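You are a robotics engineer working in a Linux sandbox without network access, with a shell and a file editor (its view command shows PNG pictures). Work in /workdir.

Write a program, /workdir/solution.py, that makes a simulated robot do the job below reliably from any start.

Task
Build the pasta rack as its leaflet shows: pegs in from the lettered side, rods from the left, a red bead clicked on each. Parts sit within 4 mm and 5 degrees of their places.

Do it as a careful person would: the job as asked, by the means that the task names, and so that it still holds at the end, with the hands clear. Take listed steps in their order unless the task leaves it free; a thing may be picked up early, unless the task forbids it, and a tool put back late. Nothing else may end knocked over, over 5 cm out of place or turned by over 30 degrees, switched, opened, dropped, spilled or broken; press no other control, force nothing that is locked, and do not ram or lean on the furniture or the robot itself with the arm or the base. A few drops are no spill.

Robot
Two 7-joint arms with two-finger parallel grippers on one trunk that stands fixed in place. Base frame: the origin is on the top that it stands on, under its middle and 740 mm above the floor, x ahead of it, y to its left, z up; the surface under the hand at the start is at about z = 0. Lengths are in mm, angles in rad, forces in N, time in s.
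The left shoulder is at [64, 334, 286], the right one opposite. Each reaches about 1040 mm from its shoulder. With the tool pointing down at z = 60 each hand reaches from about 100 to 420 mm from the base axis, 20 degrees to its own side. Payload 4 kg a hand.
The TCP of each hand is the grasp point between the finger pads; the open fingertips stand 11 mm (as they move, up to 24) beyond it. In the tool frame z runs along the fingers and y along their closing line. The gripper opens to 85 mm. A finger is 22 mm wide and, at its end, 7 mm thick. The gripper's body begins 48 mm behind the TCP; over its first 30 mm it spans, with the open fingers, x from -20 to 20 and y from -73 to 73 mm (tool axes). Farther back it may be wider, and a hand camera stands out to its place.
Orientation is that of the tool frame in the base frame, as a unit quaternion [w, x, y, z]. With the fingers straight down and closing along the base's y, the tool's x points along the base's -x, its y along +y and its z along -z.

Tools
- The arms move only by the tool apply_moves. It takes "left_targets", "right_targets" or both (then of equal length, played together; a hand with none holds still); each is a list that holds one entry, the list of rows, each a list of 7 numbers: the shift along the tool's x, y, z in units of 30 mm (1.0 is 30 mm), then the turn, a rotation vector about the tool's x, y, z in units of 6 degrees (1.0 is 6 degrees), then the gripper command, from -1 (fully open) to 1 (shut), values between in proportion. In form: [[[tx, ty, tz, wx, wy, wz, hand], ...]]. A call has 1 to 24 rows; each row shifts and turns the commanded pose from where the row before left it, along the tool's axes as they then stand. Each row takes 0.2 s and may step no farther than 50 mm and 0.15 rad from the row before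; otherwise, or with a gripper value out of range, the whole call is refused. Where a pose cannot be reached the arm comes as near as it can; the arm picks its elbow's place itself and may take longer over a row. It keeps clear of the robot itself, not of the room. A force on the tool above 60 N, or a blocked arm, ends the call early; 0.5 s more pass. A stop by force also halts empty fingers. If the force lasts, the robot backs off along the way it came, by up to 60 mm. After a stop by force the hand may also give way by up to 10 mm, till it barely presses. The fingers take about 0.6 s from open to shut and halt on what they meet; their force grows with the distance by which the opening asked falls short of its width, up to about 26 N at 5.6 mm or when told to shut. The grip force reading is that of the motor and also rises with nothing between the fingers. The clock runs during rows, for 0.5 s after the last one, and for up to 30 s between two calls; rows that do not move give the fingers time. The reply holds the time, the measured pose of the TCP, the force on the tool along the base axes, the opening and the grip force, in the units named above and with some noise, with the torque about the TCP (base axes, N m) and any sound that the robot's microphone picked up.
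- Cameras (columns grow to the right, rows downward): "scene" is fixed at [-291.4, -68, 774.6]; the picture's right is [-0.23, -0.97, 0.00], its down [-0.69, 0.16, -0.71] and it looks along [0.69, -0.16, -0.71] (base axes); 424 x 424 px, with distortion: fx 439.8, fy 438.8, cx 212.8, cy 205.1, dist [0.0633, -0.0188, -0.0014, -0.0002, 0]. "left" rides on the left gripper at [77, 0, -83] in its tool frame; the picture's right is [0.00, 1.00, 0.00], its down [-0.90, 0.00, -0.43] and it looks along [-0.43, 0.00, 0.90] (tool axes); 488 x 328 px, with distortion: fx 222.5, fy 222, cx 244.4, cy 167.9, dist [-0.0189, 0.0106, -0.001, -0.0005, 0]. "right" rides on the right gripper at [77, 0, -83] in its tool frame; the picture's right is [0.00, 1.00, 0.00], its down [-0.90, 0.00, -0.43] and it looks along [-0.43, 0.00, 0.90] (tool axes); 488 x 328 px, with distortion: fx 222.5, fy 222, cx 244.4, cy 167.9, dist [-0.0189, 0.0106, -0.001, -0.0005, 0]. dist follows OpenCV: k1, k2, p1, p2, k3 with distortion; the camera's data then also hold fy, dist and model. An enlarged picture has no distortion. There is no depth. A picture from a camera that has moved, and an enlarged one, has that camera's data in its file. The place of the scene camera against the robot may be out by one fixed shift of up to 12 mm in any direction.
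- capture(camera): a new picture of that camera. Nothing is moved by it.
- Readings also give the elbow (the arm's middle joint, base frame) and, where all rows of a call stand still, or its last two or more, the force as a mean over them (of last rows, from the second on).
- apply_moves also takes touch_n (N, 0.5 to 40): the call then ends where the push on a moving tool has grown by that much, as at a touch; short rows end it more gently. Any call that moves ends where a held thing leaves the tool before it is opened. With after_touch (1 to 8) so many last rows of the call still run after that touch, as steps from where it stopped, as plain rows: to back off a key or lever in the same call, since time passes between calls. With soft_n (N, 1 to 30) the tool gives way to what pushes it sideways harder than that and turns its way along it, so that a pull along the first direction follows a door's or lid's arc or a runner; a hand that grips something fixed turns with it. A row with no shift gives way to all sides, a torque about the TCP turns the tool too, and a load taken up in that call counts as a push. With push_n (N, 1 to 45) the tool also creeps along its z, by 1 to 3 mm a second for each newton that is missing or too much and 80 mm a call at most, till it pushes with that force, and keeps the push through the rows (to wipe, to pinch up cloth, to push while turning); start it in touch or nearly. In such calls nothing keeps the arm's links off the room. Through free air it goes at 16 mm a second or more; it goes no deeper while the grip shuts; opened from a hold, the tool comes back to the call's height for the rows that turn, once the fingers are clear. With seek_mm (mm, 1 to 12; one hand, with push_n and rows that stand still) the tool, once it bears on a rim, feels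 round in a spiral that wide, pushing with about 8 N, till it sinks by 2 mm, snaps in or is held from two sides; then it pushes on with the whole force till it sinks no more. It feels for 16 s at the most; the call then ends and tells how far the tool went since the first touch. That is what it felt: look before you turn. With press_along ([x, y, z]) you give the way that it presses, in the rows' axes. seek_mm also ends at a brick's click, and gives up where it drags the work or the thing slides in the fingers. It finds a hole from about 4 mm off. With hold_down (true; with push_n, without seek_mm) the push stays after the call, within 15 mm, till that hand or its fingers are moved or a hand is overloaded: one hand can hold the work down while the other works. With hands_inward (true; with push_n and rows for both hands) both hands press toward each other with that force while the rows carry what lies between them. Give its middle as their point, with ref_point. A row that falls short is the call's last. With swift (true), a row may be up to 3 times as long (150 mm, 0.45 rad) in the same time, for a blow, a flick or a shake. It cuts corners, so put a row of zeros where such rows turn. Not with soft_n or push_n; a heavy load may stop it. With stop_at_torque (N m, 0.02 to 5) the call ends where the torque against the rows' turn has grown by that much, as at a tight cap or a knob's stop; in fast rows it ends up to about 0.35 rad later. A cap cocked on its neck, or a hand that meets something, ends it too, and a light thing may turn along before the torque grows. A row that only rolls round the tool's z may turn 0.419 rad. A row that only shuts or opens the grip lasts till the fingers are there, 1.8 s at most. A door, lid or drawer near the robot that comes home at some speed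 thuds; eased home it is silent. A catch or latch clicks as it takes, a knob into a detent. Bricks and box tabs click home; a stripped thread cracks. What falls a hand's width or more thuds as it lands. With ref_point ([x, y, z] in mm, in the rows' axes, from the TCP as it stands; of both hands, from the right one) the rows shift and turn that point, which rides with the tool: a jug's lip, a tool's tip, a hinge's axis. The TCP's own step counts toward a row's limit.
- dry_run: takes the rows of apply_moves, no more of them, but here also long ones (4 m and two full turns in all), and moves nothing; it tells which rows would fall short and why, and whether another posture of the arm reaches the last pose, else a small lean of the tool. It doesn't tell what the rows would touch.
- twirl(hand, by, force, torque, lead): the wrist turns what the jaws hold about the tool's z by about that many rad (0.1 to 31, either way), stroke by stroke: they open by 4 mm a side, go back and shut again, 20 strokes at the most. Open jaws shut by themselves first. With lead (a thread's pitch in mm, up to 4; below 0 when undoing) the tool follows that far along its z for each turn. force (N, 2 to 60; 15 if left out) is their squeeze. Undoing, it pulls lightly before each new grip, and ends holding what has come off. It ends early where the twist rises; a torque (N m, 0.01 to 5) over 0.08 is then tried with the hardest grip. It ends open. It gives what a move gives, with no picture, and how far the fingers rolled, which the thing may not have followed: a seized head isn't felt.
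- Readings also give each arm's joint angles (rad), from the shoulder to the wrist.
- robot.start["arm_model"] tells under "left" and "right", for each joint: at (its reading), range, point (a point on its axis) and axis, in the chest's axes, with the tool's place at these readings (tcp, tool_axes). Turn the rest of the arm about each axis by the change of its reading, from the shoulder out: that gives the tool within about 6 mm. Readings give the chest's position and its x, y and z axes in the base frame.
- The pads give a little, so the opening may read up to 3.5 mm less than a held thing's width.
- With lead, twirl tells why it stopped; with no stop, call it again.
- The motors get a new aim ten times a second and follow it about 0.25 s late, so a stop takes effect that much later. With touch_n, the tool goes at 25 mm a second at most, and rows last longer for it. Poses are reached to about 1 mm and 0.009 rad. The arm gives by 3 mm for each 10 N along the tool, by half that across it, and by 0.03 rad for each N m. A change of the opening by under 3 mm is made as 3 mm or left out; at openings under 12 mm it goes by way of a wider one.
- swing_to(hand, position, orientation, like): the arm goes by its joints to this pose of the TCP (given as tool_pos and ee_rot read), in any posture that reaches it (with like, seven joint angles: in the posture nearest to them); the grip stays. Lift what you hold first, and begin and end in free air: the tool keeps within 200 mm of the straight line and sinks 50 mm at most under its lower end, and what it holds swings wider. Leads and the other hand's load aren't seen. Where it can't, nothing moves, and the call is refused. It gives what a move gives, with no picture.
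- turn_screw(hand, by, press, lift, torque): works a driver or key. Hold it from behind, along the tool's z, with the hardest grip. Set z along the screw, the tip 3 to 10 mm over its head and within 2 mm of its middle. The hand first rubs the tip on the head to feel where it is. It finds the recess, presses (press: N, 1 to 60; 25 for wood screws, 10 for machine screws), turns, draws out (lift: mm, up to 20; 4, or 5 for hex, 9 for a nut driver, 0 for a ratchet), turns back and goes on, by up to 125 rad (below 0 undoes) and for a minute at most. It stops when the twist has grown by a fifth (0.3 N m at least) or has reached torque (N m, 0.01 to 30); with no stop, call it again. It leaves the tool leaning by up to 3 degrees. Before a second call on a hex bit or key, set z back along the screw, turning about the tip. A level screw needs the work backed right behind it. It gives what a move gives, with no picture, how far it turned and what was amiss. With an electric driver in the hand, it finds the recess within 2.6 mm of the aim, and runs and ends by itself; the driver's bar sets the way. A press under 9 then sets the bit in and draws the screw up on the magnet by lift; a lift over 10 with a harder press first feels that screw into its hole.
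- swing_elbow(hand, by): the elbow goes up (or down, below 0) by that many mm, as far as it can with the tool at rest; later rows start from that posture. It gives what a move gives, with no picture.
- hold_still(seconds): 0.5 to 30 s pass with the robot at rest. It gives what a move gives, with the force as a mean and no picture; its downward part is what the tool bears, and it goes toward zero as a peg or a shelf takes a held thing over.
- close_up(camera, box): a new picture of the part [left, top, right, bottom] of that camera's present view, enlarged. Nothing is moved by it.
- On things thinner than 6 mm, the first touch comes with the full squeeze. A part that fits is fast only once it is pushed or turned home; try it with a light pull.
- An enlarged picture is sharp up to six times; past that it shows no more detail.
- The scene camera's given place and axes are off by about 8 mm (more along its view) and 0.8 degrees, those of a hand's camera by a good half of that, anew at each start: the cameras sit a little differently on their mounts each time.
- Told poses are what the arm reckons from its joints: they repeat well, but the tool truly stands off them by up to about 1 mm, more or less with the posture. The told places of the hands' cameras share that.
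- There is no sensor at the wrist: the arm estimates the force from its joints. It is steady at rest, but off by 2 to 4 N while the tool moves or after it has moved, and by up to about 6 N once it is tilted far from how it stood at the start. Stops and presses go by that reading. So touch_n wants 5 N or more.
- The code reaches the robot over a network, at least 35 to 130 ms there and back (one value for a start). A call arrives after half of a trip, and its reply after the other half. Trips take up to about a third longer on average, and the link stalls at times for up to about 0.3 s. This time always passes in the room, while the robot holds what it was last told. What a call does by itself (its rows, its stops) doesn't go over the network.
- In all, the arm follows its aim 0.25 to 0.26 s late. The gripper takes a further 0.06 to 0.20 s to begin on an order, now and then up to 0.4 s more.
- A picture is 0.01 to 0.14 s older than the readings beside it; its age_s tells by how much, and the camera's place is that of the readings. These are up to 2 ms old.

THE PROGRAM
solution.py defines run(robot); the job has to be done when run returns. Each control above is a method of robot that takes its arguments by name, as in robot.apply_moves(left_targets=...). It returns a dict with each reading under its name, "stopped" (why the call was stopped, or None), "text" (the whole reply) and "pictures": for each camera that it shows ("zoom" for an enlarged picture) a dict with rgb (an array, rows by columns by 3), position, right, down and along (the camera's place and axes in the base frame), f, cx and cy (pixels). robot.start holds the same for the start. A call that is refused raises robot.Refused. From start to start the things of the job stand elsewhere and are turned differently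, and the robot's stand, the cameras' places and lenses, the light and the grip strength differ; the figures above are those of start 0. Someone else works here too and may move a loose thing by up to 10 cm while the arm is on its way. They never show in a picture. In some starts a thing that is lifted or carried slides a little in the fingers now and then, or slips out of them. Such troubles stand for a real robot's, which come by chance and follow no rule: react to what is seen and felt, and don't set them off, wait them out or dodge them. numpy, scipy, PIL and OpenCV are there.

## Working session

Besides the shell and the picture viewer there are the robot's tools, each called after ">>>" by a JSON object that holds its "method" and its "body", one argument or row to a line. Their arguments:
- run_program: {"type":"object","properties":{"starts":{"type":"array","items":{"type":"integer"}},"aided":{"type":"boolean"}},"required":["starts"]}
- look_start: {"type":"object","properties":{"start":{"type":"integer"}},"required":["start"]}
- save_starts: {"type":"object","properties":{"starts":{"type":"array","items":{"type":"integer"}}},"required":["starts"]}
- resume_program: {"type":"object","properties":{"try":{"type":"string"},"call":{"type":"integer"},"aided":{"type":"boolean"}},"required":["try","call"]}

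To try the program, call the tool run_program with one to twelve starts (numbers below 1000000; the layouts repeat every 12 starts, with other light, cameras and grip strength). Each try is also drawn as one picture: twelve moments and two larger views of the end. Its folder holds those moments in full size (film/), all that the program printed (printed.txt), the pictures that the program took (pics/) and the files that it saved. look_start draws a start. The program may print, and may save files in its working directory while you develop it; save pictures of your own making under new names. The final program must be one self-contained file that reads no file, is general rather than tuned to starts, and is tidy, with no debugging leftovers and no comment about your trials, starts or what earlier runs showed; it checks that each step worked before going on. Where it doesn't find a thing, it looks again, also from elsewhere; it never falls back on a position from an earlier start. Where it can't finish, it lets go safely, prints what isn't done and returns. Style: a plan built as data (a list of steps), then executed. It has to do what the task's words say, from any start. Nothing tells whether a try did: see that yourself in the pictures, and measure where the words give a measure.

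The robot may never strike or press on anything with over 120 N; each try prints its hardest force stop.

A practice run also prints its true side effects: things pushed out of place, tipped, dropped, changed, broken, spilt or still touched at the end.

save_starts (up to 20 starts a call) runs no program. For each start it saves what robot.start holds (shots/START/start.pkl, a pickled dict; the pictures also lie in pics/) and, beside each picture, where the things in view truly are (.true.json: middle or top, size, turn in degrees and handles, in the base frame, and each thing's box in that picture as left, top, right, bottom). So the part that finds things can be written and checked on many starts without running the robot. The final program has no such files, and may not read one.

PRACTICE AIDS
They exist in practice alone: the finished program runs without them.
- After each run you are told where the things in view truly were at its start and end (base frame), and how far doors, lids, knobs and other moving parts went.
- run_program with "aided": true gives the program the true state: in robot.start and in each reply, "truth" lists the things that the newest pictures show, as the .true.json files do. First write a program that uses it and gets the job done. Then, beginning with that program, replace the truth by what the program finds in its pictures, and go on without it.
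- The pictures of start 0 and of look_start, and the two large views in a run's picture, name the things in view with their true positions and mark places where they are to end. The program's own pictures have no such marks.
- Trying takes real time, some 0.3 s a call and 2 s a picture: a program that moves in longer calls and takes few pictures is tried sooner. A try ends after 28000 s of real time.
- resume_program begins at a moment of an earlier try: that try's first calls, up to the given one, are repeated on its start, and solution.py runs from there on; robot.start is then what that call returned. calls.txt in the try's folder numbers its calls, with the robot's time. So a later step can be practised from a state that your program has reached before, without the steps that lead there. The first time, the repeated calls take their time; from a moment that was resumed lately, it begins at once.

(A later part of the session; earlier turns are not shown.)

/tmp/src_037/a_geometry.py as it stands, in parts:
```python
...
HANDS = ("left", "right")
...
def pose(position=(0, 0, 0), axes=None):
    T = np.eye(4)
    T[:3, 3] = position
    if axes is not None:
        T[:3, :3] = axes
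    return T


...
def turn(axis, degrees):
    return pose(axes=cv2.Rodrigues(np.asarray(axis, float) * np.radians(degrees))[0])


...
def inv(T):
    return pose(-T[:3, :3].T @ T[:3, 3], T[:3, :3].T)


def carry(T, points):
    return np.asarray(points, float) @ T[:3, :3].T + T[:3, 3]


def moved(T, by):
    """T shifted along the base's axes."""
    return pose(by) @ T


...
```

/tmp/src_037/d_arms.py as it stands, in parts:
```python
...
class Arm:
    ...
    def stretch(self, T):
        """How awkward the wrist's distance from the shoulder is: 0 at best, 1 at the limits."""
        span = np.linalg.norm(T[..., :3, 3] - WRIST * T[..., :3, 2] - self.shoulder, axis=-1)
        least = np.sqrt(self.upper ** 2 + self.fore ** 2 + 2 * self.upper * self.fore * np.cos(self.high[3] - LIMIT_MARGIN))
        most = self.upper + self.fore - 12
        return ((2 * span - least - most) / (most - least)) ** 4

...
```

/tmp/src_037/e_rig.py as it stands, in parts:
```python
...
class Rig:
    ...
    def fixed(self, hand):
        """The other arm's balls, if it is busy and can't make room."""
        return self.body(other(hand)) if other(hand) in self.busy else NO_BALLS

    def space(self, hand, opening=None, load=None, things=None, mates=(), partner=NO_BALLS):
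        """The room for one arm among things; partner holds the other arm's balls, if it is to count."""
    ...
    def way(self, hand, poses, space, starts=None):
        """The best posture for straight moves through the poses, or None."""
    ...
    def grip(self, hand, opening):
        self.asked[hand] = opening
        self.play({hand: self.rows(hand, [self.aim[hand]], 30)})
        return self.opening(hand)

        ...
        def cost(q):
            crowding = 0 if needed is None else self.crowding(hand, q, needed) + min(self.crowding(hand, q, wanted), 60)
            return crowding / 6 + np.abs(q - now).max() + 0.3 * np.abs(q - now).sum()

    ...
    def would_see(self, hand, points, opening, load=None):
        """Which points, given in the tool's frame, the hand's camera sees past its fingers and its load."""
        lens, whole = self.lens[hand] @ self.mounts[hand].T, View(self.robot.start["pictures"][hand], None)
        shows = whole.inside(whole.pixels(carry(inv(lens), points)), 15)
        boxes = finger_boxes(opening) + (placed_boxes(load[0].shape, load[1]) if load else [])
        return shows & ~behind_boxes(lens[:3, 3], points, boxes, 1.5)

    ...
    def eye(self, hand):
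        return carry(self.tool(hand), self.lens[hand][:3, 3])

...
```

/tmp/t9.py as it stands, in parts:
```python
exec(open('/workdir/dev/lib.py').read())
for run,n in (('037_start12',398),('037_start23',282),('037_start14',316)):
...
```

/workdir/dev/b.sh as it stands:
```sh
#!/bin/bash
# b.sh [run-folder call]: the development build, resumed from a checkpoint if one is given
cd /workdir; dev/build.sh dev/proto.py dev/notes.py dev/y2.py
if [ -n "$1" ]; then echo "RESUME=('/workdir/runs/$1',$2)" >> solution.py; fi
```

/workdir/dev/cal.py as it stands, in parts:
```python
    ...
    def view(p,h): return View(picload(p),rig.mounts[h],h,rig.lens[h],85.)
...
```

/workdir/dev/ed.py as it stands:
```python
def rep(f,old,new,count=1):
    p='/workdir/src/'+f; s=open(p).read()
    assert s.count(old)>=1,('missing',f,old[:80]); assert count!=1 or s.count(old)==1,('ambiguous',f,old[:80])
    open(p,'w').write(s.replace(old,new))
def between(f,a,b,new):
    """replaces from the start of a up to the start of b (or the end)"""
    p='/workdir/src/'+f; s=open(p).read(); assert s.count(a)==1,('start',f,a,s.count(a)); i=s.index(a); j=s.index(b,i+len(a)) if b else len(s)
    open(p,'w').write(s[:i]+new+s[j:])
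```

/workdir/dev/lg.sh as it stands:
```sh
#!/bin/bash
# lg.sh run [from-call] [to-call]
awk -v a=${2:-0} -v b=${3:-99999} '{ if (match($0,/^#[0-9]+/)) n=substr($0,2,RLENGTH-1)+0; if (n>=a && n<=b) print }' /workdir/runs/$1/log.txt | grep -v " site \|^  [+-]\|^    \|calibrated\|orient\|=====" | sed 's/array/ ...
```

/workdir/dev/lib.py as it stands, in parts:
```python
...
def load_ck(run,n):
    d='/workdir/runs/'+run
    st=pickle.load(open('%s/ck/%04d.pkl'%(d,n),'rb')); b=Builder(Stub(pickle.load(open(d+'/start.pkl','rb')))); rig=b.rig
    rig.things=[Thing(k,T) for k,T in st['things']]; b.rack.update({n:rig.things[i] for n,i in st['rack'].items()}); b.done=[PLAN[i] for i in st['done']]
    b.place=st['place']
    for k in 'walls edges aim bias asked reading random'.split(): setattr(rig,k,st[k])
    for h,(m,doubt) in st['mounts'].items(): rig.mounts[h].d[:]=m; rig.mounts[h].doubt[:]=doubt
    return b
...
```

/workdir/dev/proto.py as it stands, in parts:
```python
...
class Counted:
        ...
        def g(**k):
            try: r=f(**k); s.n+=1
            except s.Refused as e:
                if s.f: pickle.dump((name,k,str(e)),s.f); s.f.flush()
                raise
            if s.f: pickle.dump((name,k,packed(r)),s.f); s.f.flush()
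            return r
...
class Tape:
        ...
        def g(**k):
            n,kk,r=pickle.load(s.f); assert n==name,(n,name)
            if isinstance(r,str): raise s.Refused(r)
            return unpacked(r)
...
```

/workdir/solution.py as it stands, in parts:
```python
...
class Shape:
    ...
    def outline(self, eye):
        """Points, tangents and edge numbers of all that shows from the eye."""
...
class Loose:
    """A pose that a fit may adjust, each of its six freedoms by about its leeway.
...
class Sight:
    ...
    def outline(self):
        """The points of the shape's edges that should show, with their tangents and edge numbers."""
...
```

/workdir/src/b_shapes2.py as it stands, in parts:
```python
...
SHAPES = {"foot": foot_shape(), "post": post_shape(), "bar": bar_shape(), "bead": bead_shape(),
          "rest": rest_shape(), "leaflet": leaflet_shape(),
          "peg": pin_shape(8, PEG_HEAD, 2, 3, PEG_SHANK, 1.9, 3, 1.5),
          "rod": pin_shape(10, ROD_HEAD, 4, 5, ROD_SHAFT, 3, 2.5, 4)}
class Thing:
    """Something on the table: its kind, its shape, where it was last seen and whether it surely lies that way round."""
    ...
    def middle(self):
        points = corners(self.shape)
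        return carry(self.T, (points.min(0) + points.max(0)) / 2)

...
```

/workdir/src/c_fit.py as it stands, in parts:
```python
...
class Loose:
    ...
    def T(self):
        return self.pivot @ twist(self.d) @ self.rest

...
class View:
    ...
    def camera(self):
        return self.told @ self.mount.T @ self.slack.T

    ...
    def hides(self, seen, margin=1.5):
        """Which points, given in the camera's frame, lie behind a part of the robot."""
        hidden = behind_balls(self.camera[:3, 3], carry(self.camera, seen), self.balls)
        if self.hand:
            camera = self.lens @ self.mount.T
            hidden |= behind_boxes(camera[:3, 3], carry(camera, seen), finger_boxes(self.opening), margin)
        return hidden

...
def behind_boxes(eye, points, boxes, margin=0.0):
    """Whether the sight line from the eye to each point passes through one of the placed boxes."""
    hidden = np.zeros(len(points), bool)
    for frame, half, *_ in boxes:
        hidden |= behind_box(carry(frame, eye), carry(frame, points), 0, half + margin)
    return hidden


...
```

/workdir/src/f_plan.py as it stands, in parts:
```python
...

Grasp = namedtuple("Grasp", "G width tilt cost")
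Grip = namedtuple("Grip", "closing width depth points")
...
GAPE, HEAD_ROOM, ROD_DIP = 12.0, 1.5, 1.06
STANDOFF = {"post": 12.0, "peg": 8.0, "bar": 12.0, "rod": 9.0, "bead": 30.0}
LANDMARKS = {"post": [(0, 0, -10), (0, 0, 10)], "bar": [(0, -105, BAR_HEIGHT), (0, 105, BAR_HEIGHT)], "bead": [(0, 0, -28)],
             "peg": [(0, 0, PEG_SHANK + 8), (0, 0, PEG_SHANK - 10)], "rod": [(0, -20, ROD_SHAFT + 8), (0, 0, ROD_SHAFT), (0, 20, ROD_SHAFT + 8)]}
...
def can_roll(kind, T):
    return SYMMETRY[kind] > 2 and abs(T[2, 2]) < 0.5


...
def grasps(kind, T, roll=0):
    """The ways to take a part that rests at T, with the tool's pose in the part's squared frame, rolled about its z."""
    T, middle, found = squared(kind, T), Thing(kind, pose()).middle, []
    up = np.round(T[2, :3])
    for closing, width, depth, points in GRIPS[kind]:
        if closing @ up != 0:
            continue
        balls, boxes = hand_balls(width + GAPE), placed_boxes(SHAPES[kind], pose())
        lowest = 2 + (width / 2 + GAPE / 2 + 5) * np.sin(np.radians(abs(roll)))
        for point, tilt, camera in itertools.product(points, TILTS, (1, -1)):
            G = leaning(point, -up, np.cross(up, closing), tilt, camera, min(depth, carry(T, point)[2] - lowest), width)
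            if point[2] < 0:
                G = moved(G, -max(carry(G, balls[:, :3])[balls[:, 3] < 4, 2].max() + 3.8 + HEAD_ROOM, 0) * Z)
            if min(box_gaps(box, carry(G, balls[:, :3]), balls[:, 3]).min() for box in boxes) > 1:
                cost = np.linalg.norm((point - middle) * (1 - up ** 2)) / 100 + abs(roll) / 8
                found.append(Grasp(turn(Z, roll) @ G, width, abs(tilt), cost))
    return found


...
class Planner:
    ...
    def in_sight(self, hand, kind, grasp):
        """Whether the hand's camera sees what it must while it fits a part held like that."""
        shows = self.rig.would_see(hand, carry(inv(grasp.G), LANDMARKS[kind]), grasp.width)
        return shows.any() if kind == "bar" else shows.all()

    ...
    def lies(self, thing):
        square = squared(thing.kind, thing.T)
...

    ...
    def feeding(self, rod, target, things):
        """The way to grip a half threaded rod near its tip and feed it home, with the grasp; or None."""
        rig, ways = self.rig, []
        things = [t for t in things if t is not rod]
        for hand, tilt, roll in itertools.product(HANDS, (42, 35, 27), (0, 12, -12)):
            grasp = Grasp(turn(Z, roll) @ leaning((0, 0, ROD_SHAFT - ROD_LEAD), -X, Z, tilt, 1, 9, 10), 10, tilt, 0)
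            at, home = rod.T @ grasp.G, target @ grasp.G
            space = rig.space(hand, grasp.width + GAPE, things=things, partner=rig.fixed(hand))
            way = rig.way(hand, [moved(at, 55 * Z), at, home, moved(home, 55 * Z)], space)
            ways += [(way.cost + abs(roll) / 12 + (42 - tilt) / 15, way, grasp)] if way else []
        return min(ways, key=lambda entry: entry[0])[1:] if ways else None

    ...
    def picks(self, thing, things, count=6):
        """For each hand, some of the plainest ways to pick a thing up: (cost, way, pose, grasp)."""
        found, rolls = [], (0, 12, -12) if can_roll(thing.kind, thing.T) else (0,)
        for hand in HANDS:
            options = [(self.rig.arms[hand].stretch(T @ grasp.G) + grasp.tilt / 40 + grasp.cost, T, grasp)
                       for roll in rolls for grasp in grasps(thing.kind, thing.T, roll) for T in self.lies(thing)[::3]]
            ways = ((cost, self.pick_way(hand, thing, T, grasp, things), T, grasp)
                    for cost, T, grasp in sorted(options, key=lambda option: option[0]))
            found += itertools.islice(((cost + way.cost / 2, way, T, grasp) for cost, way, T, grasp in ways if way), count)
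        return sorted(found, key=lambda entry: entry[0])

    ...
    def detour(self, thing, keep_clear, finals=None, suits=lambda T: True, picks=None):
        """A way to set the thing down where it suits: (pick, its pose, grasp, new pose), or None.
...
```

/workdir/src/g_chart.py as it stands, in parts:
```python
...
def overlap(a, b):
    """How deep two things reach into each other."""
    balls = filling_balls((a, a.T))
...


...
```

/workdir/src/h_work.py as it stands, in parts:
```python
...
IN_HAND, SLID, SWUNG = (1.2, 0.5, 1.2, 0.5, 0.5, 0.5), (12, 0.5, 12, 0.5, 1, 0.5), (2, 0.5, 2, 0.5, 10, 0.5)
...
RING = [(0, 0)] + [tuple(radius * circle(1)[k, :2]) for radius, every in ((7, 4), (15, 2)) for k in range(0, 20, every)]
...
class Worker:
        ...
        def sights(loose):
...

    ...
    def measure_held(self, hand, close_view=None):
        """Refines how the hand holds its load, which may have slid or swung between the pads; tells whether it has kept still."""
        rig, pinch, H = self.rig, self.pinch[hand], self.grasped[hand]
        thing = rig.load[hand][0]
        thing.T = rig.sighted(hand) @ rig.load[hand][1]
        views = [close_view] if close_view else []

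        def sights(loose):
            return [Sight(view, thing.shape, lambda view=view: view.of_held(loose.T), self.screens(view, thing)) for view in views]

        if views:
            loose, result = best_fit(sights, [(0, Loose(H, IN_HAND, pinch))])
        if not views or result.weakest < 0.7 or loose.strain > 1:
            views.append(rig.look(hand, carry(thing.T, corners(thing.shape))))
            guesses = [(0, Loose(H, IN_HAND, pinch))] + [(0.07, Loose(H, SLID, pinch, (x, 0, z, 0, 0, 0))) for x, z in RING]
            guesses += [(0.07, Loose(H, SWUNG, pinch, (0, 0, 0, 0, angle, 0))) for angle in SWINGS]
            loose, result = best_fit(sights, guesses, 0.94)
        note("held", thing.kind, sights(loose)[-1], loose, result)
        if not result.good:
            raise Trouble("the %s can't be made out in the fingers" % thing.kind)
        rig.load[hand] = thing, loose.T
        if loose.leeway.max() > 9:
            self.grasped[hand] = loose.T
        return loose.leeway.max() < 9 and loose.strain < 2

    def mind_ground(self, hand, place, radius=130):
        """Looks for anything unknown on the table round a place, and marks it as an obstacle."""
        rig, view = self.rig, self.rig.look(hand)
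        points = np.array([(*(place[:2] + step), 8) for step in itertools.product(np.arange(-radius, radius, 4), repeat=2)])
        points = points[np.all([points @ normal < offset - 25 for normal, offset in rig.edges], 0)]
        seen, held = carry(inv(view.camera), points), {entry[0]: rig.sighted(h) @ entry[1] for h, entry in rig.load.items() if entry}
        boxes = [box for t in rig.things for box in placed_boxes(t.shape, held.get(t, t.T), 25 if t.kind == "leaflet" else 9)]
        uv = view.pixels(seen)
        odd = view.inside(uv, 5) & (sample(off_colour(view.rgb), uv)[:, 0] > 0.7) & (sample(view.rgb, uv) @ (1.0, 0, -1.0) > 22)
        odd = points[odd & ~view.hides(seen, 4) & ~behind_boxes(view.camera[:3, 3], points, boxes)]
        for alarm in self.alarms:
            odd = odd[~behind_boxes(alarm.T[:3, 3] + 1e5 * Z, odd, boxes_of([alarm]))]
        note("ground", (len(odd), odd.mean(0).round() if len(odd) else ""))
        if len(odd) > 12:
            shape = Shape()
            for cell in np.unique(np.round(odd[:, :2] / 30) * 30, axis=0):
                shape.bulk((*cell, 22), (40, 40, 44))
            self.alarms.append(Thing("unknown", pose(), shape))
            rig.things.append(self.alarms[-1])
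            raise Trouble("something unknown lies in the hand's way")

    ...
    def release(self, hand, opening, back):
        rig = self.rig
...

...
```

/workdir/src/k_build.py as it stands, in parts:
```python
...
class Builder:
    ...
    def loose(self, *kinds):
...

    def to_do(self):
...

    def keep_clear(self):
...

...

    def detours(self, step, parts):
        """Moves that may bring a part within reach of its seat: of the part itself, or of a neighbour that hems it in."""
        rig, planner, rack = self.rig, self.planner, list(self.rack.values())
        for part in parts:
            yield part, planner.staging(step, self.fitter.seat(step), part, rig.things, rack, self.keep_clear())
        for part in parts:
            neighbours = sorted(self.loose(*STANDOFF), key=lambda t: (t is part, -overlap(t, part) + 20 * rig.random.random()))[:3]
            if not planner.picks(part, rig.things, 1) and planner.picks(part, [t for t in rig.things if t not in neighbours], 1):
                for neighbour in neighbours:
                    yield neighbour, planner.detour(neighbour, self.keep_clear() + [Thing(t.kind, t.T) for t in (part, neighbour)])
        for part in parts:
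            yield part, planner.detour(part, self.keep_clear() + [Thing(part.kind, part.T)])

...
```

```bash
cd /workdir; cat dev/ed.py; cat > /tmp/e1.py <<'E'
import sys; sys.path.insert(0,'/workdir/dev')
from ed import *
rep('f_plan','''LANDMARKS = {"post": [(0, 0, -10), (0, 0, 10)],''','''LANDMARKS = {"post": [(0, 0, -30)],''')
rep('f_plan','''        shows = self.rig.would_see(hand, carry(inv(grasp.G), LANDMARKS[kind]), grasp.width)
''','''        load = (Thing(kind, pose()), inv(grasp.G)) if kind == "post" else None
        shows = self.rig.would_see(hand, carry(inv(grasp.G), LANDMARKS[kind]), grasp.width, load)
''')
rep('h_work','''        odd = points[odd & ~view.hides(seen, 4) & ~behind_boxes(view.camera[:3, 3], points, boxes)]
''','''        eye = view.camera[:3, 3]
        odd = points[odd & ~view.hides(seen, 4) & ~behind_boxes(eye, eye + (points - eye) * eye[2] / (eye[2] - 8), boxes)]
''')
E
python /tmp/e1.py; W=150 dev/lg.sh 038_start30 | tail -32; cat /tmp/t9.py; ls runs/038_start30/ck
```

```text
def rep(f,old,new,count=1):
    p='/workdir/src/'+f; s=open(p).read()
    assert s.count(old)>=1,('missing',f,old[:80]); assert count!=1 or s.count(old)==1,('ambiguous',f,old[:80])
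    open(p,'w').write(s.replace(old,new))
def between(f,a,b,new):
    """replaces from the start of a up to the start of b (or the end)"""
    p='/workdir/src/'+f; s=open(p).read(); assert s.count(a)==1,('start',f,a,s.count(a)); i=s.index(a); j=s.index(b,i+len(a)) if b else len(s)
    open(p,'w').write(s[:i]+new+s[j:])
#713 held bar sup 0.98 0.89 n 79 [-0. 0.1 0.36 0.03 -0.01 0.08] 
#716 ground (0, '')
#718 put t=1248.5 pos [ 420.6 -495.1 44.7] F [-1.5 1. 0.4] open 28.1 26.5 | TOUCH5 | ['head pan, tilt: [0.164, 1.201]']
#721 measure bar sup 1.00 1.00 n 158 [-1.13 0.57 0. 0. 0. 0.11] 
#721 move ('bar', 'right', 0, ([ 419., -494., 22.]), ([ 600., -405., 22.]))
#725 measure bar sup 1.00 1.00 n 158 [ 0.11 0.22 0. 0. 0. -0.01] 
#726 ground (0, '')
#729 grip t=1263.2 pos [ 420.2 -494.9 39.6] F [-0.9 1.6 1.6] open 28.1 26.8 | None | ['head pan, tilt: [0.164, 1.201]']
#731 lifted t=1265.8 pos [ 420. -494.8 109.3] F [ 0.2 0.1 -1.8] open 28.1 26.7 | None | ['head pan, tilt: [0.164, 1.201]']
#732 held bar sup 1.00 1.00 n 77 [-0. 0.09 0.31 0.02 -0.01 0.02] 
#735 ground (0, '')
#737 put t=1276.3 pos [ 599.9 -404.7 39.8] F [0.1 0.4 2.4] open 28.1 26.3 | None | ['head pan, tilt: [0.164, 1.201]']
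#740 measure bar sup 1.00 1.00 n 158 [-1.32 1.19 0. 0. 0. -0.01] 
#740 move ('bar', 'right', 0, ([ 599., -404., 22.]), ([ 420., -495., 22.]))
#744 measure bar sup 1.00 1.00 n 158 [ 0.14 0.03 0. 0. 0. -0.02] 
#745 ground (0, '')
#748 grip t=1293.6 pos [ 603.9 -416.5 39.4] F [0.2 0. 1.2] open 28.1 27.3 | None | ['head pan, tilt: [0.164, 1.201]']
#750 lifted t=1296.2 pos [ 604.4 -416.2 110. ] F [-0.7 -0.3 -1.5] open 28.1 26.6 | None | ['head pan, tilt: [0.164, 1.201]']
#751 held bar sup 0.98 0.89 n 86 [-0.01 0.1 -0.27 0.03 0.06 0.05] 
#754 ground (0, '')
#756 put t=1307.3 pos [ 432.4 -497.4 39.2] F [-0.9 -0.2 2.2] open 28.1 26.6 | None | ['head pan, tilt: [0.164, 1.201]']
#759 measure bar sup 1.00 1.00 n 158 [-1.19 -0.08 0. 0. 0. 0.01] 
#759 move ('bar', 'right', 0, ([ 419., -495., 22.]), ([ 600., -405., 22.]))
#763 measure bar sup 1.00 1.00 n 158 [-0.02 0.22 0. 0. 0. -0.03] 
#764 ground (0, '')
#767 grip t=1322.3 pos [ 432.2 -497.3 38.8] F [-2.1 0. 1.6] open 28.1 27.2 | None | ['head pan, tilt: [0.164, 1.201]']
#769 lifted t=1324.8 pos [ 432.4 -496.9 109.6] F [-0.7 0.9 -2.8] open 28.1 27.0 | None | ['head pan, tilt: [0.164, 1.201]']
#770 held bar sup 1.00 1.00 n 86 [-0.33 0.05 -0.44 0.01 0.07 0.02] 
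#773 ground (0, '')
#775 put t=1335.7 pos [ 604.9 -415.9 42.5] F [-0.6 0.8 0.6] open 28.1 27.0 | TOUCH5 | ['head pan, tilt: [0.164, 1.201]']
#778 measure bar sup 1.00 1.00 n 158 [-0.74 1.4 0. 0. 0. 0.24] 
#778 TROUBLE no post can be brought to its seat
exec(open('/workdir/dev/lib.py').read())
for run,n in (('037_start12',398),('037_start23',282),('037_start14',316)):
    b=load_ck(run,n); rig=b.rig; pl=b.planner; step=b.to_do()[0]; t=time.time()
    parts=b.loose(step.kind); print(run,step.name,[p.middle.round() for p in parts])
    print(' direct',[bool(pl.direct(step,b.fitter.seat(step),p,rig.things,list(b.rack.values()))) for p in parts])
    for p in parts: print(' picks',[(round(c,1),w.hand,g.tilt,g.cost.round(1),(T@g.G)[:3,3].round(1)) for c,w,T,g in pl.picks(p,rig.things)][:3])
    part,d=next((e for e in b.detours(step,parts) if e[1]),(None,None))
    print(' detour',part and (part.kind,part.middle.round(),Thing(part.kind,d[3]).middle.round()),time.time()-t)
b=load_ck('037_start22',sorted(int(f[-8:-4]) for f in glob.glob('/workdir/runs/037_start22/ck/*'))[-3]); rig=b.rig; pl=b.planner; step=b.to_do()[0]; print(step.name)
p=b.loose('bead')[0]; m=p.middle
for yaw in range(0,360,60):
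    p.T=on_table(m[0],m[1],yaw)@LIES['bead'][1].T; t=time.time()
    d=pl.direct(step,b.fitter.seat(step),p,rig.things,list(b.rack.values())); print(yaw,d and (d[1].hand,d[3].tilt,round(d[0],1)), len(grasps('bead',p.T)), len(pl.fittings(step,b.fitter.seat(step),p.T,rig.things)),time.time()-t)
0000.pkl
0092.pkl
0143.pkl
0220.pkl
0301.pkl
0378.pkl
0464.pkl
0548.pkl
0625.pkl
0702.pklTraceback (most recent call last):
  File "/tmp/e1.py", line 3, in <module>
    rep('f_plan','''LANDMARKS = {"post": [(0, 0, -10), (0, 0, 10)],''','''LANDMARKS = {"post": [(0, 0, -30)],''')
    ~~~^^^^^^^^^^^^^^^^^^^^^^^^^^^^^^^^^^^^^^^^^^^^^^^^^^^^^^^^^^^^^^^^^^^^^^^^^^^^^^^^^^^^^^^^^^^^^^^^^^^^^^^^^^
  File "/workdir/dev/ed.py", line 2, in rep
    p='/workdir/src/'+f; s=open(p).read()
                           ~~~~^^^
FileNotFoundError: [Errno 2] No such file or directory: '/workdir/src/f_plan'
```

```bash
cd /workdir; sed -i "s/'f_plan'/'f_plan.py'/; s/'h_work'/'h_work.py'/" /tmp/e1.py; python /tmp/e1.py; grep "move\|TROUBLE\|STEP\|^  [+-]" runs/038_start30/log.txt | sed 's/array//g; s/  */ /g' | cut -c1-120 | head -40; cat > /tmp/t21.py <<'E'
exec(open('/workdir/dev/lib.py').read())
b=load_ck('038_start30',143); rig=b.rig; pl=b.planner; step=b.to_do()[0]; t=time.time()
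print(step.name,[(t.kind,t.middle.round()) for t in rig.things]); print(rig.walls, rig.edges)
parts=b.loose(step.kind)
for p in parts:
    print(p.T.round(2))
    print(' picks',[(round(c,1),w.hand,g.tilt,g.cost.round(1),(T@g.G)[:3,3].round(1)) for c,w,T,g in pl.picks(p,rig.things)][:3])
    print(' alone',[(round(c,1),w.hand,g.tilt,g.cost.round(1),(T@g.G)[:3,3].round(1)) for c,w,T,g in pl.picks(p,[t for t in rig.things if t.kind!='post'])][:3])
print('overlap',overlap(*parts))
E
OMP_NUM_THREADS=1 python /tmp/t21.py | sed 's/np.float64//g; s/array//g'; ls runs/038_start30/*.png | grep -v ov_
```

```text
#0 STEP look at the table survey 0.0
 + leaflet mid [565.4 118.2 132.5] yaw -91.0 mark 1.33 score 0.51 sup 0.55 0.28
 + foot mid [203.2 51.1 27. ] yaw 108.5 mark 1.47 score 0.93 sup 0.55 0.52
 + leaflet mid [567.7 110.4 132.5] yaw -91.1 mark 1.61 score 0.56 sup 0.77 0.54
 + rod mid [196.6 413.7 18.5] yaw -84.9 mark 1.68 score 0.82 sup 0.89 0.84
 + rod mid [242.5 417.7 18.5] yaw -84.9 mark 1.67 score 0.79 sup 0.92 0.85
 + rod mid [288.4 421.6 18.5] yaw -84.8 mark 1.66 score 0.82 sup 0.88 0.80
 + rod mid [333.8 425.9 18.5] yaw -84.9 mark 1.56 score 0.81 sup 0.82 0.68
 + rod mid [150.4 409.6 18.5] yaw -84.9 mark 1.54 score 0.78 sup 0.81 0.71
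 + rest mid [244.1 419.3 7. ] yaw 95.0 mark 1.53 score 0.71 sup 0.76 0.68
 + post mid [ 444.3 -299.7 9. ] yaw 89.6 mark 1.52 score 0.81 sup 0.72 0.69
 + bar mid [ 582.3 -330.2 21.5] yaw 164.0 mark 1.52 score 0.71 sup 0.84 0.77
 + post mid [ 491.2 -289.6 9. ] yaw 90.8 mark 1.51 score 0.76 sup 0.78 0.71
 + bar mid [ 374.8 -143.7 21.5] yaw 168.3 mark 1.32 score 0.55 sup 0.80 0.72
 + bead mid [ 224.9 -396.9 10.5] yaw 0.0 mark 1.89 score 0.94 sup 0.95 0.93
 + bead mid [ 186.6 -146.7 10.5] yaw 0.0 mark 1.87 score 0.94 sup 0.93 0.93
 + bead mid [ 226.6 -318.2 10.5] yaw 0.0 mark 1.86 score 0.91 sup 0.95 0.96
 + bead mid [ 254.6 -172.6 10.5] yaw 0.0 mark 1.86 score 0.95 sup 0.93 0.89
 + bead mid [ 122.7 -201.2 10.5] yaw 0.0 mark 1.84 score 0.94 sup 0.91 0.91
 + peg mid [ 357.8 -301.2 8. ] yaw 12.4 mark 1.71 score 0.72 sup 0.89 0.89
 + peg mid [ 365.1 -398.7 8. ] yaw -22.8 mark 1.65 score 0.65 sup 0.90 0.88
#92 STEP foot stand 213.0
#92 move ('bar', 'right', 0, ([ 374., -143., 22.]), ([ 420., -540., 22.]))
#113 move ('foot', 'left', 0, ([206., 55., 27.]), ([360., 0., 27.]))
#143 STEP left post sink 334.0
#143 move ('peg', 'right', 15, ([ 365., -399., 8.]), ([ 555., -495., 8.]))
#161 move ('peg', 'right', 27, ([ 358., -301., 8.]), ([ 330., -405., 8.]))
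#179 move ('peg', 'right', 27, ([ 329., -404., 8.]), ([ 285., -585., 8.]))
#197 move ('peg', 'right', 0, ([ 553., -494., 8.]), ([ 600., -585., 8.]))
#216 TROUBLE no post can be brought to its seat
#220 STEP left post sink 455.6
#220 move ('bar', 'right', 0, ([ 582., -330., 21.]), ([ 510., -495., 21.]))
#240 move ('bar', 'right', 0, ([ 510., -495., 21.]), ([ 600., -315., 21.]))
#259 move ('bar', 'right', 0, ([ 600., -316., 21.]), ([ 645., -270., 21.]))
#277 move ('bar', 'right', 0, ([ 421., -540., 22.]), ([ 600., -405., 22.]))
#298 TROUBLE no post can be brought to its seat
#301 STEP left post sink 583.8
#301 move ('bar', 'right', 0, ([ 599., -404., 22.]), ([ 420., -495., 22.]))
#320 move ('bar', 'right', 0, ([ 418., -495., 22.]), ([ 600., -405., 22.]))
#339 move ('bar', 'right', 0, ([ 599., -404., 22.]), ([ 420., -495., 22.]))
left post [('foot', ([360.,  -0.,  27.])), ('leaflet', ([568., 110., 132.])), ('rod', ([197., 414.,  18.])), ('rod', ([243., 418.,  18.])), ('rod', ([288., 422.,  18.])), ('rod', ([334., 426.,  18.])), ('rod', ([150., 410.,  18.])), ('rest', ([244., 419.,   7.])), ('post', ([ 443., -301.,    9.])), ('bar', ([ 582., -330.,   21.])), ('post', ([ 491., -290.,    9.])), ('bar', ([ 421., -540.,   22.])), ('bead', ([ 225., -397.,   10.])), ('bead', ([ 187., -147.,   10.])), ('bead', ([ 227., -318.,   10.])), ('bead', ([ 255., -173.,   10.])), ('bead', ([ 123., -201.,   10.])), ('peg', ([ 358., -301.,    8.])), ('peg', ([ 365., -399.,    8.]))]
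[(([-0., -1.,  0.]), (691.0)), (([1., 0., 0.]), (733.0)), (([0., 1., 0.]), (781.0)), (([-1., -0., -0.]), 480.0)] [(([-1., -0.,  0.]), (51.0)), (([-0., -1.,  0.]), (696.0)), (([1., 0., 0.]), (738.0)), (([0., 1., 0.]), (786.0))]
[[   0.     -1.     -0.    443.25]
 [   0.      0.     -1.   -185.72]
 [   1.      0.      0.      9.  ]
 [   0.      0.      0.      1.  ]]
 picks []
 alone [((1.1), 'right', 0, (0.2), ([ 443.1, -285.7,   25.2])), ((1.1), 'right', 0, (0.2), ([ 443. , -315.7,   25.2])), ((1.3), 'right', 0, (0.2), ([ 443.1, -285.7,   25.2]))]
[[   0.     -1.      0.01  489.64]
 [   0.     -0.01   -1.   -174.6 ]
 [   1.      0.      0.      9.  ]
 [   0.      0.      0.      1.  ]]
 picks []
 alone [((1.0), 'right', 0, (0.2), ([ 491.4, -304.6,   25.2])), ((1.1), 'right', 0, (0.2), ([ 491. , -274.6,   25.2])), ((1.2), 'right', 0, (0.2), ([ 491. , -274.6,   25.2]))]
overlap -16.67803473194033
runs/038_start30/film.png
```

```bash
cd /workdir; cat > /tmp/t22.py <<'E'
exec(open('/workdir/dev/lib.py').read())
for run in sorted(glob.glob('/workdir/runs/037_*')):
    cks=sorted(int(f[-8:-4]) for f in glob.glob(run+'/ck/*'))
    if len(cks)<2: continue
    st=pickle.load(open('%s/ck/%04d.pkl'%(run,cks[1]),'rb')); th=[Thing(k,T) for k,T in st['things'] if k not in('rod','slab')]
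    g=sorted((-overlap(a,b),a.kind,b.kind) for a,b in itertools.combinations(th,2))
    print(run[-7:],[(round(float(x)),a,b) for x,a,b in g[:4]])
E
OMP_NUM_THREADS=1 python /tmp/t22.py; grep -n "GAPE" src/*.py | cut -c1-170
```

```text
start12 [(3, 'bar', 'peg'), (26, 'bead', 'bead'), (31, 'leaflet', 'post'), (37, 'post', 'post')]
start13 [(26, 'bar', 'bead'), (29, 'post', 'peg'), (32, 'bar', 'peg'), (35, 'foot', 'leaflet')]
start14 [(24, 'post', 'bar'), (25, 'peg', 'peg'), (31, 'bar', 'bar'), (40, 'post', 'post')]
start15 [(22, 'bar', 'bead'), (26, 'bar', 'peg'), (28, 'bar', 'bar'), (29, 'leaflet', 'post')]
start16 [(23, 'bar', 'post'), (34, 'post', 'post'), (36, 'bar', 'peg'), (37, 'bead', 'bead')]
start17 [(28, 'bead', 'bead'), (37, 'foot', 'bar'), (38, 'leaflet', 'post'), (43, 'bar', 'post')]
start18 [(19, 'post', 'post'), (25, 'post', 'peg'), (30, 'foot', 'bead'), (30, 'post', 'peg')]
start19 [(25, 'leaflet', 'post'), (28, 'bar', 'peg'), (36, 'bead', 'bead'), (37, 'bar', 'peg')]
start20 [(23, 'post', 'peg'), (26, 'bar', 'bead'), (35, 'foot', 'bead'), (36, 'leaflet', 'bar')]
start21 [(27, 'bar', 'bead'), (28, 'bar', 'peg'), (30, 'leaflet', 'post'), (41, 'peg', 'peg')]
start22 [(19, 'bar', 'bar'), (26, 'bead', 'bead'), (26, 'foot', 'bead'), (34, 'post', 'post')]
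start23 [(23, 'peg', 'peg'), (23, 'post', 'bar'), (27, 'bar', 'peg'), (30, 'bar', 'bead')]
src/f_plan.py:50:GAPE, HEAD_ROOM, ROD_DIP = 12.0, 1.5, 1.06
src/f_plan.py:90:        balls, boxes = hand_balls(width + GAPE), placed_boxes(SHAPES[kind], pose())
src/f_plan.py:91:        lowest = 2 + (width / 2 + GAPE / 2 + 5) * np.sin(np.radians(abs(roll)))
src/f_plan.py:135:                        spaces[grasp.width] = self.rig.space(hand, grasp.width + GAPE / 2, things=things)
src/f_plan.py:146:        bare = self.rig.space(hand, grasp.width + GAPE / 2, things=things, partner=partner)
src/f_plan.py:152:        space = self.rig.space(hand, grasp.width + GAPE, things=[t for t in things if t is not thing], partner=self.rig.fixed(hand))
src/f_plan.py:194:            space = rig.space(hand, grasp.width + GAPE, things=things, partner=rig.fixed(hand))
src/f_plan.py:242:        way = self.rig.way(hand, [moved(at, 70 * Z), at], self.rig.space(hand, grasp.width + GAPE, things=others, partner=partner))
src/h_work.py:117:        rig.grip(hand, grasp.width + GAPE)
src/h_work.py:157:        self.release(hand, grasp.width + GAPE, 70 * Z)
src/j_fit.py:244:        rig.grip(hand, grasp.width + GAPE)
src/k_build.py:109:            self.worker.release(way.hand, grasp.width + GAPE, 55 * Z)
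src/k_build.py:111:            self.worker.release(way.hand, grasp.width + GAPE / 2, -45 * rig.aim[way.hand][:3, 2])
src/k_build.py:168:            self.worker.release(hand, rig.opening(hand) + GAPE, 55 * Z)
src/k_build.py:182:                rig.grip(hand, rig.opening(hand) + GAPE)
```

```bash
cd /workdir; cat > /tmp/e2.py <<'E'
import sys; sys.path.insert(0,'/workdir/dev')
from ed import *
f='f_plan.py'
rep(f,'"G width tilt cost")','"G width opening tilt cost")')
rep(f,'''                found.append(Grasp(turn(Z, roll) @ G, width, abs(tilt), cost))
    return found
''','''                found.append(Grasp(turn(Z, roll) @ G, width, width + GAPE, abs(tilt), cost))
    return found


def shy(kind, T, grasp):
    """A grasp that needs less room beside the part: it opens less, and takes a flat-sided part by its upper half."""
    rise = 0 if SHAPES[kind].rounds else 7
    return grasp._replace(G=moved(grasp.G, rise * np.round(T[2, :3])), opening=grasp.width + GAPE * 2 / 3, cost=grasp.cost + 1.5)
''')
rep(f,'space = self.rig.space(hand, grasp.width + GAPE, things=[t for','space = self.rig.space(hand, grasp.opening, things=[t for')
rep(f,'tilt, 1, 9, 10), 10, tilt, 0)','tilt, 1, 9, 10), 10, 10 + GAPE, tilt, 0)')
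rep(f,'space = rig.space(hand, grasp.width + GAPE, things=things, partner=rig.fixed(hand))','space = rig.space(hand, grasp.opening, things=things, partner=rig.fixed(hand))')
rep(f,'self.rig.space(hand, grasp.width + GAPE, things=others, partner=partner))','self.rig.space(hand, grasp.opening, things=others, partner=partner))')
rep(f,'''        found, rolls = [], (0, 12, -12) if can_roll(thing.kind, thing.T) else (0,)
        for hand in HANDS:
            options = [(self.rig.arms[hand].stretch(T @ grasp.G) + grasp.tilt / 40 + grasp.cost, T, grasp)
                       for roll in rolls for grasp in grasps(thing.kind, thing.T, roll) for T in self.lies(thing)[::3]]
''','''        found, rolls = [], (0, 12, -12) if can_roll(thing.kind, thing.T) else (0,)
        choices = [grasp for roll in rolls for grasp in grasps(thing.kind, thing.T, roll)]
        choices += [shy(thing.kind, thing.T, grasp) for grasp in choices if grasp.tilt < 30 and thing.kind != "foot"]
        for hand in HANDS:
            options = [(self.rig.arms[hand].stretch(T @ grasp.G) + grasp.tilt / 40 + grasp.cost, T, grasp)
                       for grasp in choices for T in self.lies(thing)[::3]]
''')
f='h_work.py'
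rep(f,'rig.grip(hand, grasp.width + GAPE)','rig.grip(hand, grasp.opening)')
rep(f,'self.release(hand, grasp.width + GAPE, 70 * Z)','self.release(hand, grasp.opening, 70 * Z)')
rep('j_fit.py','rig.grip(hand, grasp.width + GAPE)','rig.grip(hand, grasp.opening)')
f='k_build.py'
rep(f,'self.worker.release(way.hand, grasp.width + GAPE, 55 * Z)','self.worker.release(way.hand, grasp.opening, 55 * Z)')
between(f,'''        for part in parts:
            neighbours = sorted(''','''        for part in parts:
            yield part, planner.detour(part''','''        for part in parts:
            for neighbour in self.hemming(part):
                yield neighbour, planner.detour(neighbour, self.keep_clear() + [Thing(t.kind, t.T) for t in (part, neighbour)])
''')
rep(f,'''    def detours(self, step, parts):''','''    def hemming(self, part):
        """The loose neighbours that keep the fingers from a part, alone or together."""
        neighbours, freeing = sorted((t for t in self.loose(*STANDOFF) if t is not part), key=lambda t: -overlap(t, part))[:4], []
        for group in (set(group) for count in range(4) for group in itertools.combinations(neighbours, count)):
            if not any(smaller <= group for smaller in freeing) and self.planner.picks(part, [t for t in self.rig.things if t not in group], 1):
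                freeing.append(group)
        return list(dict.fromkeys(t for group in freeing for t in neighbours if t in group))

    def detours(self, step, parts):''')
E
python /tmp/e2.py; cat >> /tmp/t21.py <<'E'
print('hemming',[[ (t.kind,t.middle.round()) for t in b.hemming(p)] for p in parts])
part,d=next((e for e in b.detours(step,parts) if e[1]),(None,None))
print(' detour',part and (part.kind,part.middle.round(),Thing(part.kind,d[3]).middle.round(),d[2].opening),time.time()-t)
E
OMP_NUM_THREADS=1 python /tmp/t21.py | sed 's/np.float64//g; s/array//g' | tail -14
```

```text
 [   0.      0.     -1.   -185.72]
 [   1.      0.      0.      9.  ]
 [   0.      0.      0.      1.  ]]
 picks [((2.7), 'right', 0, (1.6), ([ 443. , -315.7,   32.2])), ((2.8), 'right', 0, (1.6), ([ 443.1, -285.7,   32.2])), ((2.9), 'right', 0, (1.6), ([ 443. , -315.7,   32.2]))]
 alone [((1.1), 'right', 0, (0.2), ([ 443.1, -285.7,   25.2])), ((1.1), 'right', 0, (0.2), ([ 443. , -315.7,   25.2])), ((1.3), 'right', 0, (0.2), ([ 443.1, -285.7,   25.2]))]
[[   0.     -1.      0.01  489.64]
 [   0.     -0.01   -1.   -174.6 ]
 [   1.      0.      0.      9.  ]
 [   0.      0.      0.      1.  ]]
 picks [((2.7), 'right', 0, (1.6), ([ 491.4, -304.6,   32.2])), ((2.7), 'right', 0, (1.6), ([ 491. , -274.6,   32.2])), ((2.9), 'right', 0, (1.6), ([ 491.4, -304.6,   32.2]))]
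 alone [((1.0), 'right', 0, (0.2), ([ 491.4, -304.6,   25.2])), ((1.1), 'right', 0, (0.2), ([ 491. , -274.6,   25.2])), ((1.2), 'right', 0, (0.2), ([ 491. , -274.6,   25.2]))]
overlap -16.67803473194033
hemming [[], []]
 detour ('post', ([ 443., -301.,    9.]), ([ 645., -450.,    9.]), 38.0) 10.356638193130493
```

```bash
cd /workdir; cat > /tmp/e3.py <<'E'
import sys; sys.path.insert(0,'/workdir/dev')
from ed import *
rep('h_work.py','''            guesses = [(0, Loose(H, IN_HAND, pinch))] + [(0.07, Loose(H, SLID, pinch, (x, 0, z, 0, 0, 0))) for x, z in RING]
''','''            guesses = [(0, Loose(H, IN_HAND, pinch))] + [(0.07, Loose(H, SLID, pinch, (x, 0, z, 0, 0, 0))) for x, z in RING]
            if sum(len(sight.outline()[0]) for sight in sights(guesses[0][1])) < 15:
                return True
''')
E
python /tmp/e3.py; dev/b.sh; python -m pyflakes solution.py 2>&1 | head
```

```text
python3.13: No module named pyflakes
```

>>> {"method": "run_program", "body": {
  "starts": [36,37,40,42]
}}

```text
start 36: the program ran to its end; ended at 868 s after 545 calls; force stops 0; side effects: none; picture: runs/039_start36/film.png
truly, at the start (base frame, mm): rack foot middle [344.0, -319.0, 27.0], turned -145.0 degrees; rack post middle [796.0, -339.0, 9.0], turned 130.0 degrees; cross bar middle [607.0, -434.0, 22.0], turned 23.0 degrees; locking peg middle [681.0, -564.0, 8.0], turned -40.0 degrees; rack post middle [765.0, -438.0, 9.0], turned 148.0 degrees; cross bar middle [889.0, -306.0, 22.0], turned -126.0 degrees; locking peg middle [767.0, -606.0, 8.0], turned -24.0 degrees; drying rod middle [123.0, -183.0, 19.0], turned 53.0 degrees; drying rod middle [151.0, -146.0, 19.0], turned 53.0 degrees; drying rod middle [179.0, -110.0, 19.0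], turned 53.0 degrees; drying rod middle [207.0, -73.0, 19.0], turned 53.0 degrees; drying rod middle [234.0, -37.0, 19.0], turned 53.0 degrees; end bead middle [445.0, -444.0, 11.0], turned 88.0 degrees; end bead middle [500.0, -481.0, 11.0], turned -86.0 degrees; end bead middle [540.0, -509.0, 11.0], turned -122.0 degrees; end bead middle [390.0, -616.0, 11.0], turned 0.0 degrees
truly, at the end (base frame, mm): rack foot middle [348.0, -291.0, 27.0], turned 57.0 degrees; rack post middle [411.0, -195.0, 135.0], turned -123.0 degrees; cross bar middle [285.0, -387.0, 254.0], turned 57.0 degrees; locking peg middle [296.0, -394.0, 39.0], turned 57.0 degrees; rack post middle [285.0, -387.0, 135.0], turned -123.0 degrees; cross bar middle [889.0, -306.0, 22.0], turned -126.0 degrees; locking peg middle [421.0, -202.0, 39.0], turned 55.0 degrees; drying rod middle [123.0, -183.0, 19.0], turned 53.0 degrees; drying rod middle [151.0, -146.0, 19.0], turned 53.0 degrees; drying rod middle [179.0, -110.0, 19.0], turned 53.0 degrees; drying rod middle [207.0, -73.0, 19.0], turned 53.0 degrees; drying rod middle [234.0, -37.0, 19.0], turned 53.0 degrees; end bead middle [286.0, 45.0, 11.0], turned 118.0 degrees; end bead middle [500.0, -481.0, 11.0], turned -86.0 degrees; end bead middle [540.0, -509.0, 11.0], turned -122.0 degrees; end bead middle [390.0, -616.0, 11.0], turned 0.0 degrees
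right cross bar: no bar can be brought to its seat
right cross bar: no bar can be brought to its seat
right cross bar: no bar can be brought to its seat
right cross bar: no bar can be brought to its seat
right cross bar: no bar can be brought to its seat
right cross bar: no bar can be brought to its seat
right cross bar: no bar can be brought to its seat
right cross bar: no bar can be brought to its seat
Not done: right cross bar, rod 1, rod 2, rod 3, rod 4, rod 5, bead 1, bead 2, bead 3, bead 4, bead 5, last look
t=868 calls 538 cpu 221

start 37: the program ran to its end; ended at 1414 s after 1010 calls; force stops 0; side effects: none; picture: runs/039_start37/film.png
truly, at the start (base frame, mm): rack foot middle [321.0, 212.0, 27.0], turned 2.0 degrees; rack post middle [595.0, -193.0, 9.0], turned 117.0 degrees; cross bar middle [394.0, -129.0, 22.0], turned -3.0 degrees; locking peg middle [237.0, -266.0, 8.0], turned -107.0 degrees; rack post middle [465.0, -157.0, 9.0], turned 84.0 degrees; cross bar middle [191.0, -44.0, 22.0], turned 97.0 degrees; locking peg middle [380.0, -276.0, 8.0], turned -114.0 degrees; drying rod middle [199.0, 485.0, 19.0], turned -9.0 degrees; drying rod middle [244.0, 478.0, 19.0], turned -9.0 degrees; drying rod middle [290.0, 471.0, 19.0], turned -9.0 degrees; drying rod middle [335.0, 464.0, 19.0], turned -9.0 degrees; drying rod middle [381.0, 456.0, 19.0], turned -9.0 degrees; end bead middle [154.0, 76.0, 11.0], turned -164.0 degrees; end bead middle [135.0, -102.0, 11.0], turned 157.0 degrees; end bead middle [267.0, -115.0, 11.0], turned -62.0 degrees; end bead middle [141.0, -166.0, 11.0], turned -160.0 degrees
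truly, at the end (base frame, mm): rack foot middle [368.0, 116.0, 27.0], turned -84.0 degrees; rack post middle [381.0, 2.0, 135.0], turned 96.0 degrees; cross bar middle [381.0, 2.0, 254.0], turned -84.0 degrees; locking peg middle [369.0, 1.0, 39.0], turned -84.0 degrees; rack post middle [356.0, 229.0, 135.0], turned 96.0 degrees; cross bar middle [356.0, 227.0, 254.0], turned 95.0 degrees; locking peg middle [343.0, 229.0, 39.0], turned -82.0 degrees; drying rod middle [412.0, 120.0, 262.0], turned 7.0 degrees; drying rod middle [369.0, 116.0, 262.0], turned -174.0 degrees; drying rod middle [456.0, 124.0, 262.0], turned 7.0 degrees; drying rod middle [325.0, 111.0, 262.0], turned -174.0 degrees; drying rod middle [281.0, 107.0, 262.0], turned -174.0 degrees; end bead middle [297.0, -35.0, 262.0], turned -173.0 degrees; end bead middle [385.0, -26.0, 262.0], turned -173.0 degrees; end bead middle [341.0, -31.0, 262.0], turned 7.0 degrees; end bead middle [429.0, -22.0, 262.0], turned -173.0 degrees
right post: the right post does not go in
The rack is built.
t=1414 calls 1009 cpu 203

start 40: the program ran to its end; ended at 1640 s after 1189 calls; force stops 0; side effects: none; picture: runs/039_start40/film.png
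truly, at the start (base frame, mm): rack foot middle [282.0, 182.0, 27.0], turned 16.0 degrees; rack post middle [528.0, -208.0, 9.0], turned 101.0 degrees; cross bar middle [390.0, -105.0, 22.0], turned 1.0 degrees; locking peg middle [306.0, -298.0, 8.0], turned -86.0 degrees; rack post middle [443.0, -210.0, 9.0], turned 89.0 degrees; cross bar middle [310.0, -153.0, 22.0], turned -5.0 degrees; locking peg middle [260.0, -361.0, 8.0], turned -83.0 degrees; drying rod middle [169.0, 493.0, 19.0], turned 9.0 degrees; drying rod middle [214.0, 500.0, 19.0], turned 9.0 degrees; drying rod middle [260.0, 507.0, 19.0], turned 9.0 degrees; drying rod middle [305.0, 514.0, 19.0], turned 9.0 degrees; drying rod middle [351.0, 521.0, 19.0], turned 9.0 degrees; end bead middle [172.0, 1.0, 11.0], turned 11.0 degrees; end bead middle [237.0, -43.0, 11.0], turned -21.0 degrees; end bead middle [125.0, -43.0, 11.0], turned -134.0 degrees; end bead middle [171.0, -148.0, 11.0], turned -18.0 degrees
truly, at the end (base frame, mm): rack foot middle [363.0, 177.0, 27.0], turned -81.0 degrees; rack post middle [382.0, 64.0, 135.0], turned 99.0 degrees; cross bar middle [344.0, 289.0, 254.0], turned -80.0 degrees; locking peg middle [370.0, 62.0, 39.0], turned -79.0 degrees; rack post middle [344.0, 290.0, 135.0], turned 100.0 degrees; cross bar middle [382.0, 64.0, 254.0], turned 98.0 degrees; locking peg middle [331.0, 288.0, 39.0], turned -78.0 degrees; drying rod middle [449.0, 196.0, 262.0], turned 10.0 degrees; drying rod middle [362.0, 183.0, 262.0], turned 10.0 degrees; drying rod middle [405.0, 190.0, 262.0], turned 10.0 degrees; drying rod middle [319.0, 170.0, 262.0], turned 10.0 degrees; drying rod middle [277.0, 162.0, 262.0], turned -171.0 degrees; end bead middle [300.0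, 21.0, 262.0], turned 10.0 degrees; end bead middle [479.0, 37.0, 11.0], turned -57.0 degrees; end bead middle [343.0, 29.0, 262.0], turned -170.0 degrees; end bead middle [61.0, 181.0, 11.0], turned -161.0 degrees
left peg: something unknown lies in the hand's way
right peg: the peg is not where it was
rod 3: the right cross bar is not where it was
bead 3: the right arm was stopped on its way: stopped (right hand): the held thing left the tool; the commanded pose is now the measured one
bead 3: the right arm was stopped on its way: stopped (right hand): the held thing left the tool; the commanded pose is now the measured one
bead 3: the fingers did not get hold of the bead
bead 3: no way to the seat of the bead 3
bead 3: the fingers did not get hold of the bead
bead 3: the bead is not where it was
bead 3: no way to the seat of the bead 3
bead 3: no way to the seat of the bead 3
Not done: bead 3, bead 4, bead 5, last look
t=1640 calls 1189 cpu 239

start 42: the program ran to its end; ended at 1463 s after 1059 calls; force stops 0; side effects: none; picture: runs/039_start42/film.png
truly, at the start (base frame, mm): rack foot middle [206.0, 55.0, 27.0], turned 108.0 degrees; rack post middle [492.0, -290.0, 9.0], turned 91.0 degrees; cross bar middle [583.0, -330.0, 22.0], turned 164.0 degrees; locking peg middle [359.0, -301.0, 8.0], turned -77.0 degrees; rack post middle [445.0, -300.0, 9.0], turned 90.0 degrees; cross bar middle [375.0, -143.0, 22.0], turned -12.0 degrees; locking peg middle [366.0, -399.0, 8.0], turned -113.0 degrees; drying rod middle [152.0, 410.0, 19.0], turned 5.0 degrees; drying rod middle [197.0, 414.0, 19.0], turned 5.0 degrees; drying rod middle [243.0, 418.0, 19.0], turned 5.0 degrees; drying rod middle [289.0, 422.0, 19.0], turned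 5.0 degrees; drying rod middle [335.0, 426.0, 19.0], turned 5.0 degrees; end bead middle [255.0, -172.0, 11.0], turned -137.0 degrees; end bead middle [187.0, -147.0, 11.0], turned -73.0 degrees; end bead middle [124.0, -201.0, 11.0], turned 60.0 degrees; end bead middle [228.0, -318.0, 11.0], turned -8.0 degrees
truly, at the end (base frame, mm): rack foot middle [370.0, -4.0, 27.0], turned -91.0 degrees; rack post middle [372.0, 110.0, 135.0], turned 89.0 degrees; cross bar middle [372.0, 108.0, 254.0], turned 90.0 degrees; locking peg middle [357.0, -118.0, 39.0], turned -91.0 degrees; rack post middle [369.0, -117.0, 135.0], turned 89.0 degrees; cross bar middle [369.0, -116.0, 254.0], turned 88.0 degrees; locking peg middle [358.0, 111.0, 39.0], turned -90.0 degrees; drying rod middle [415.0, -3.0, 262.0], turned -1.0 degrees; drying rod middle [371.0, 4.0, 262.0], turned 179.0 degrees; drying rod middle [459.0, 7.0, 262.0], turned -1.0 degrees; drying rod middle [327.0, 3.0, 262.0], turned 179.0 degrees; drying rod middle [283.0, -4.0, 262.0], turned 179.0 degrees; end bead middle [255.0, -172.0, 11.0], turned -137.0 degrees; end bead middle [428.0, -301.0, 11.0], turned -130.0 degrees; end bead middle [124.0, -201.0, 11.0], turned 60.0 degrees; end bead middle [228.0, -318.0, 11.0], turned -8.0 degrees
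bead 1: a part slipped out of the fingers
bead 1: bead 1 does not click home
bead 1: the fingers did not get hold of the bead
bead 1: the fingers did not get hold of the bead
bead 1: the fingers did not get hold of the bead
bead 1: the fingers did not get hold of the bead
bead 1: the fingers did not get hold of the bead
bead 1: the fingers did not get hold of the bead
Not done: bead 1, bead 2, bead 3, bead 4, bead 5, last look
t=1463 calls 1058 cpu 243
```

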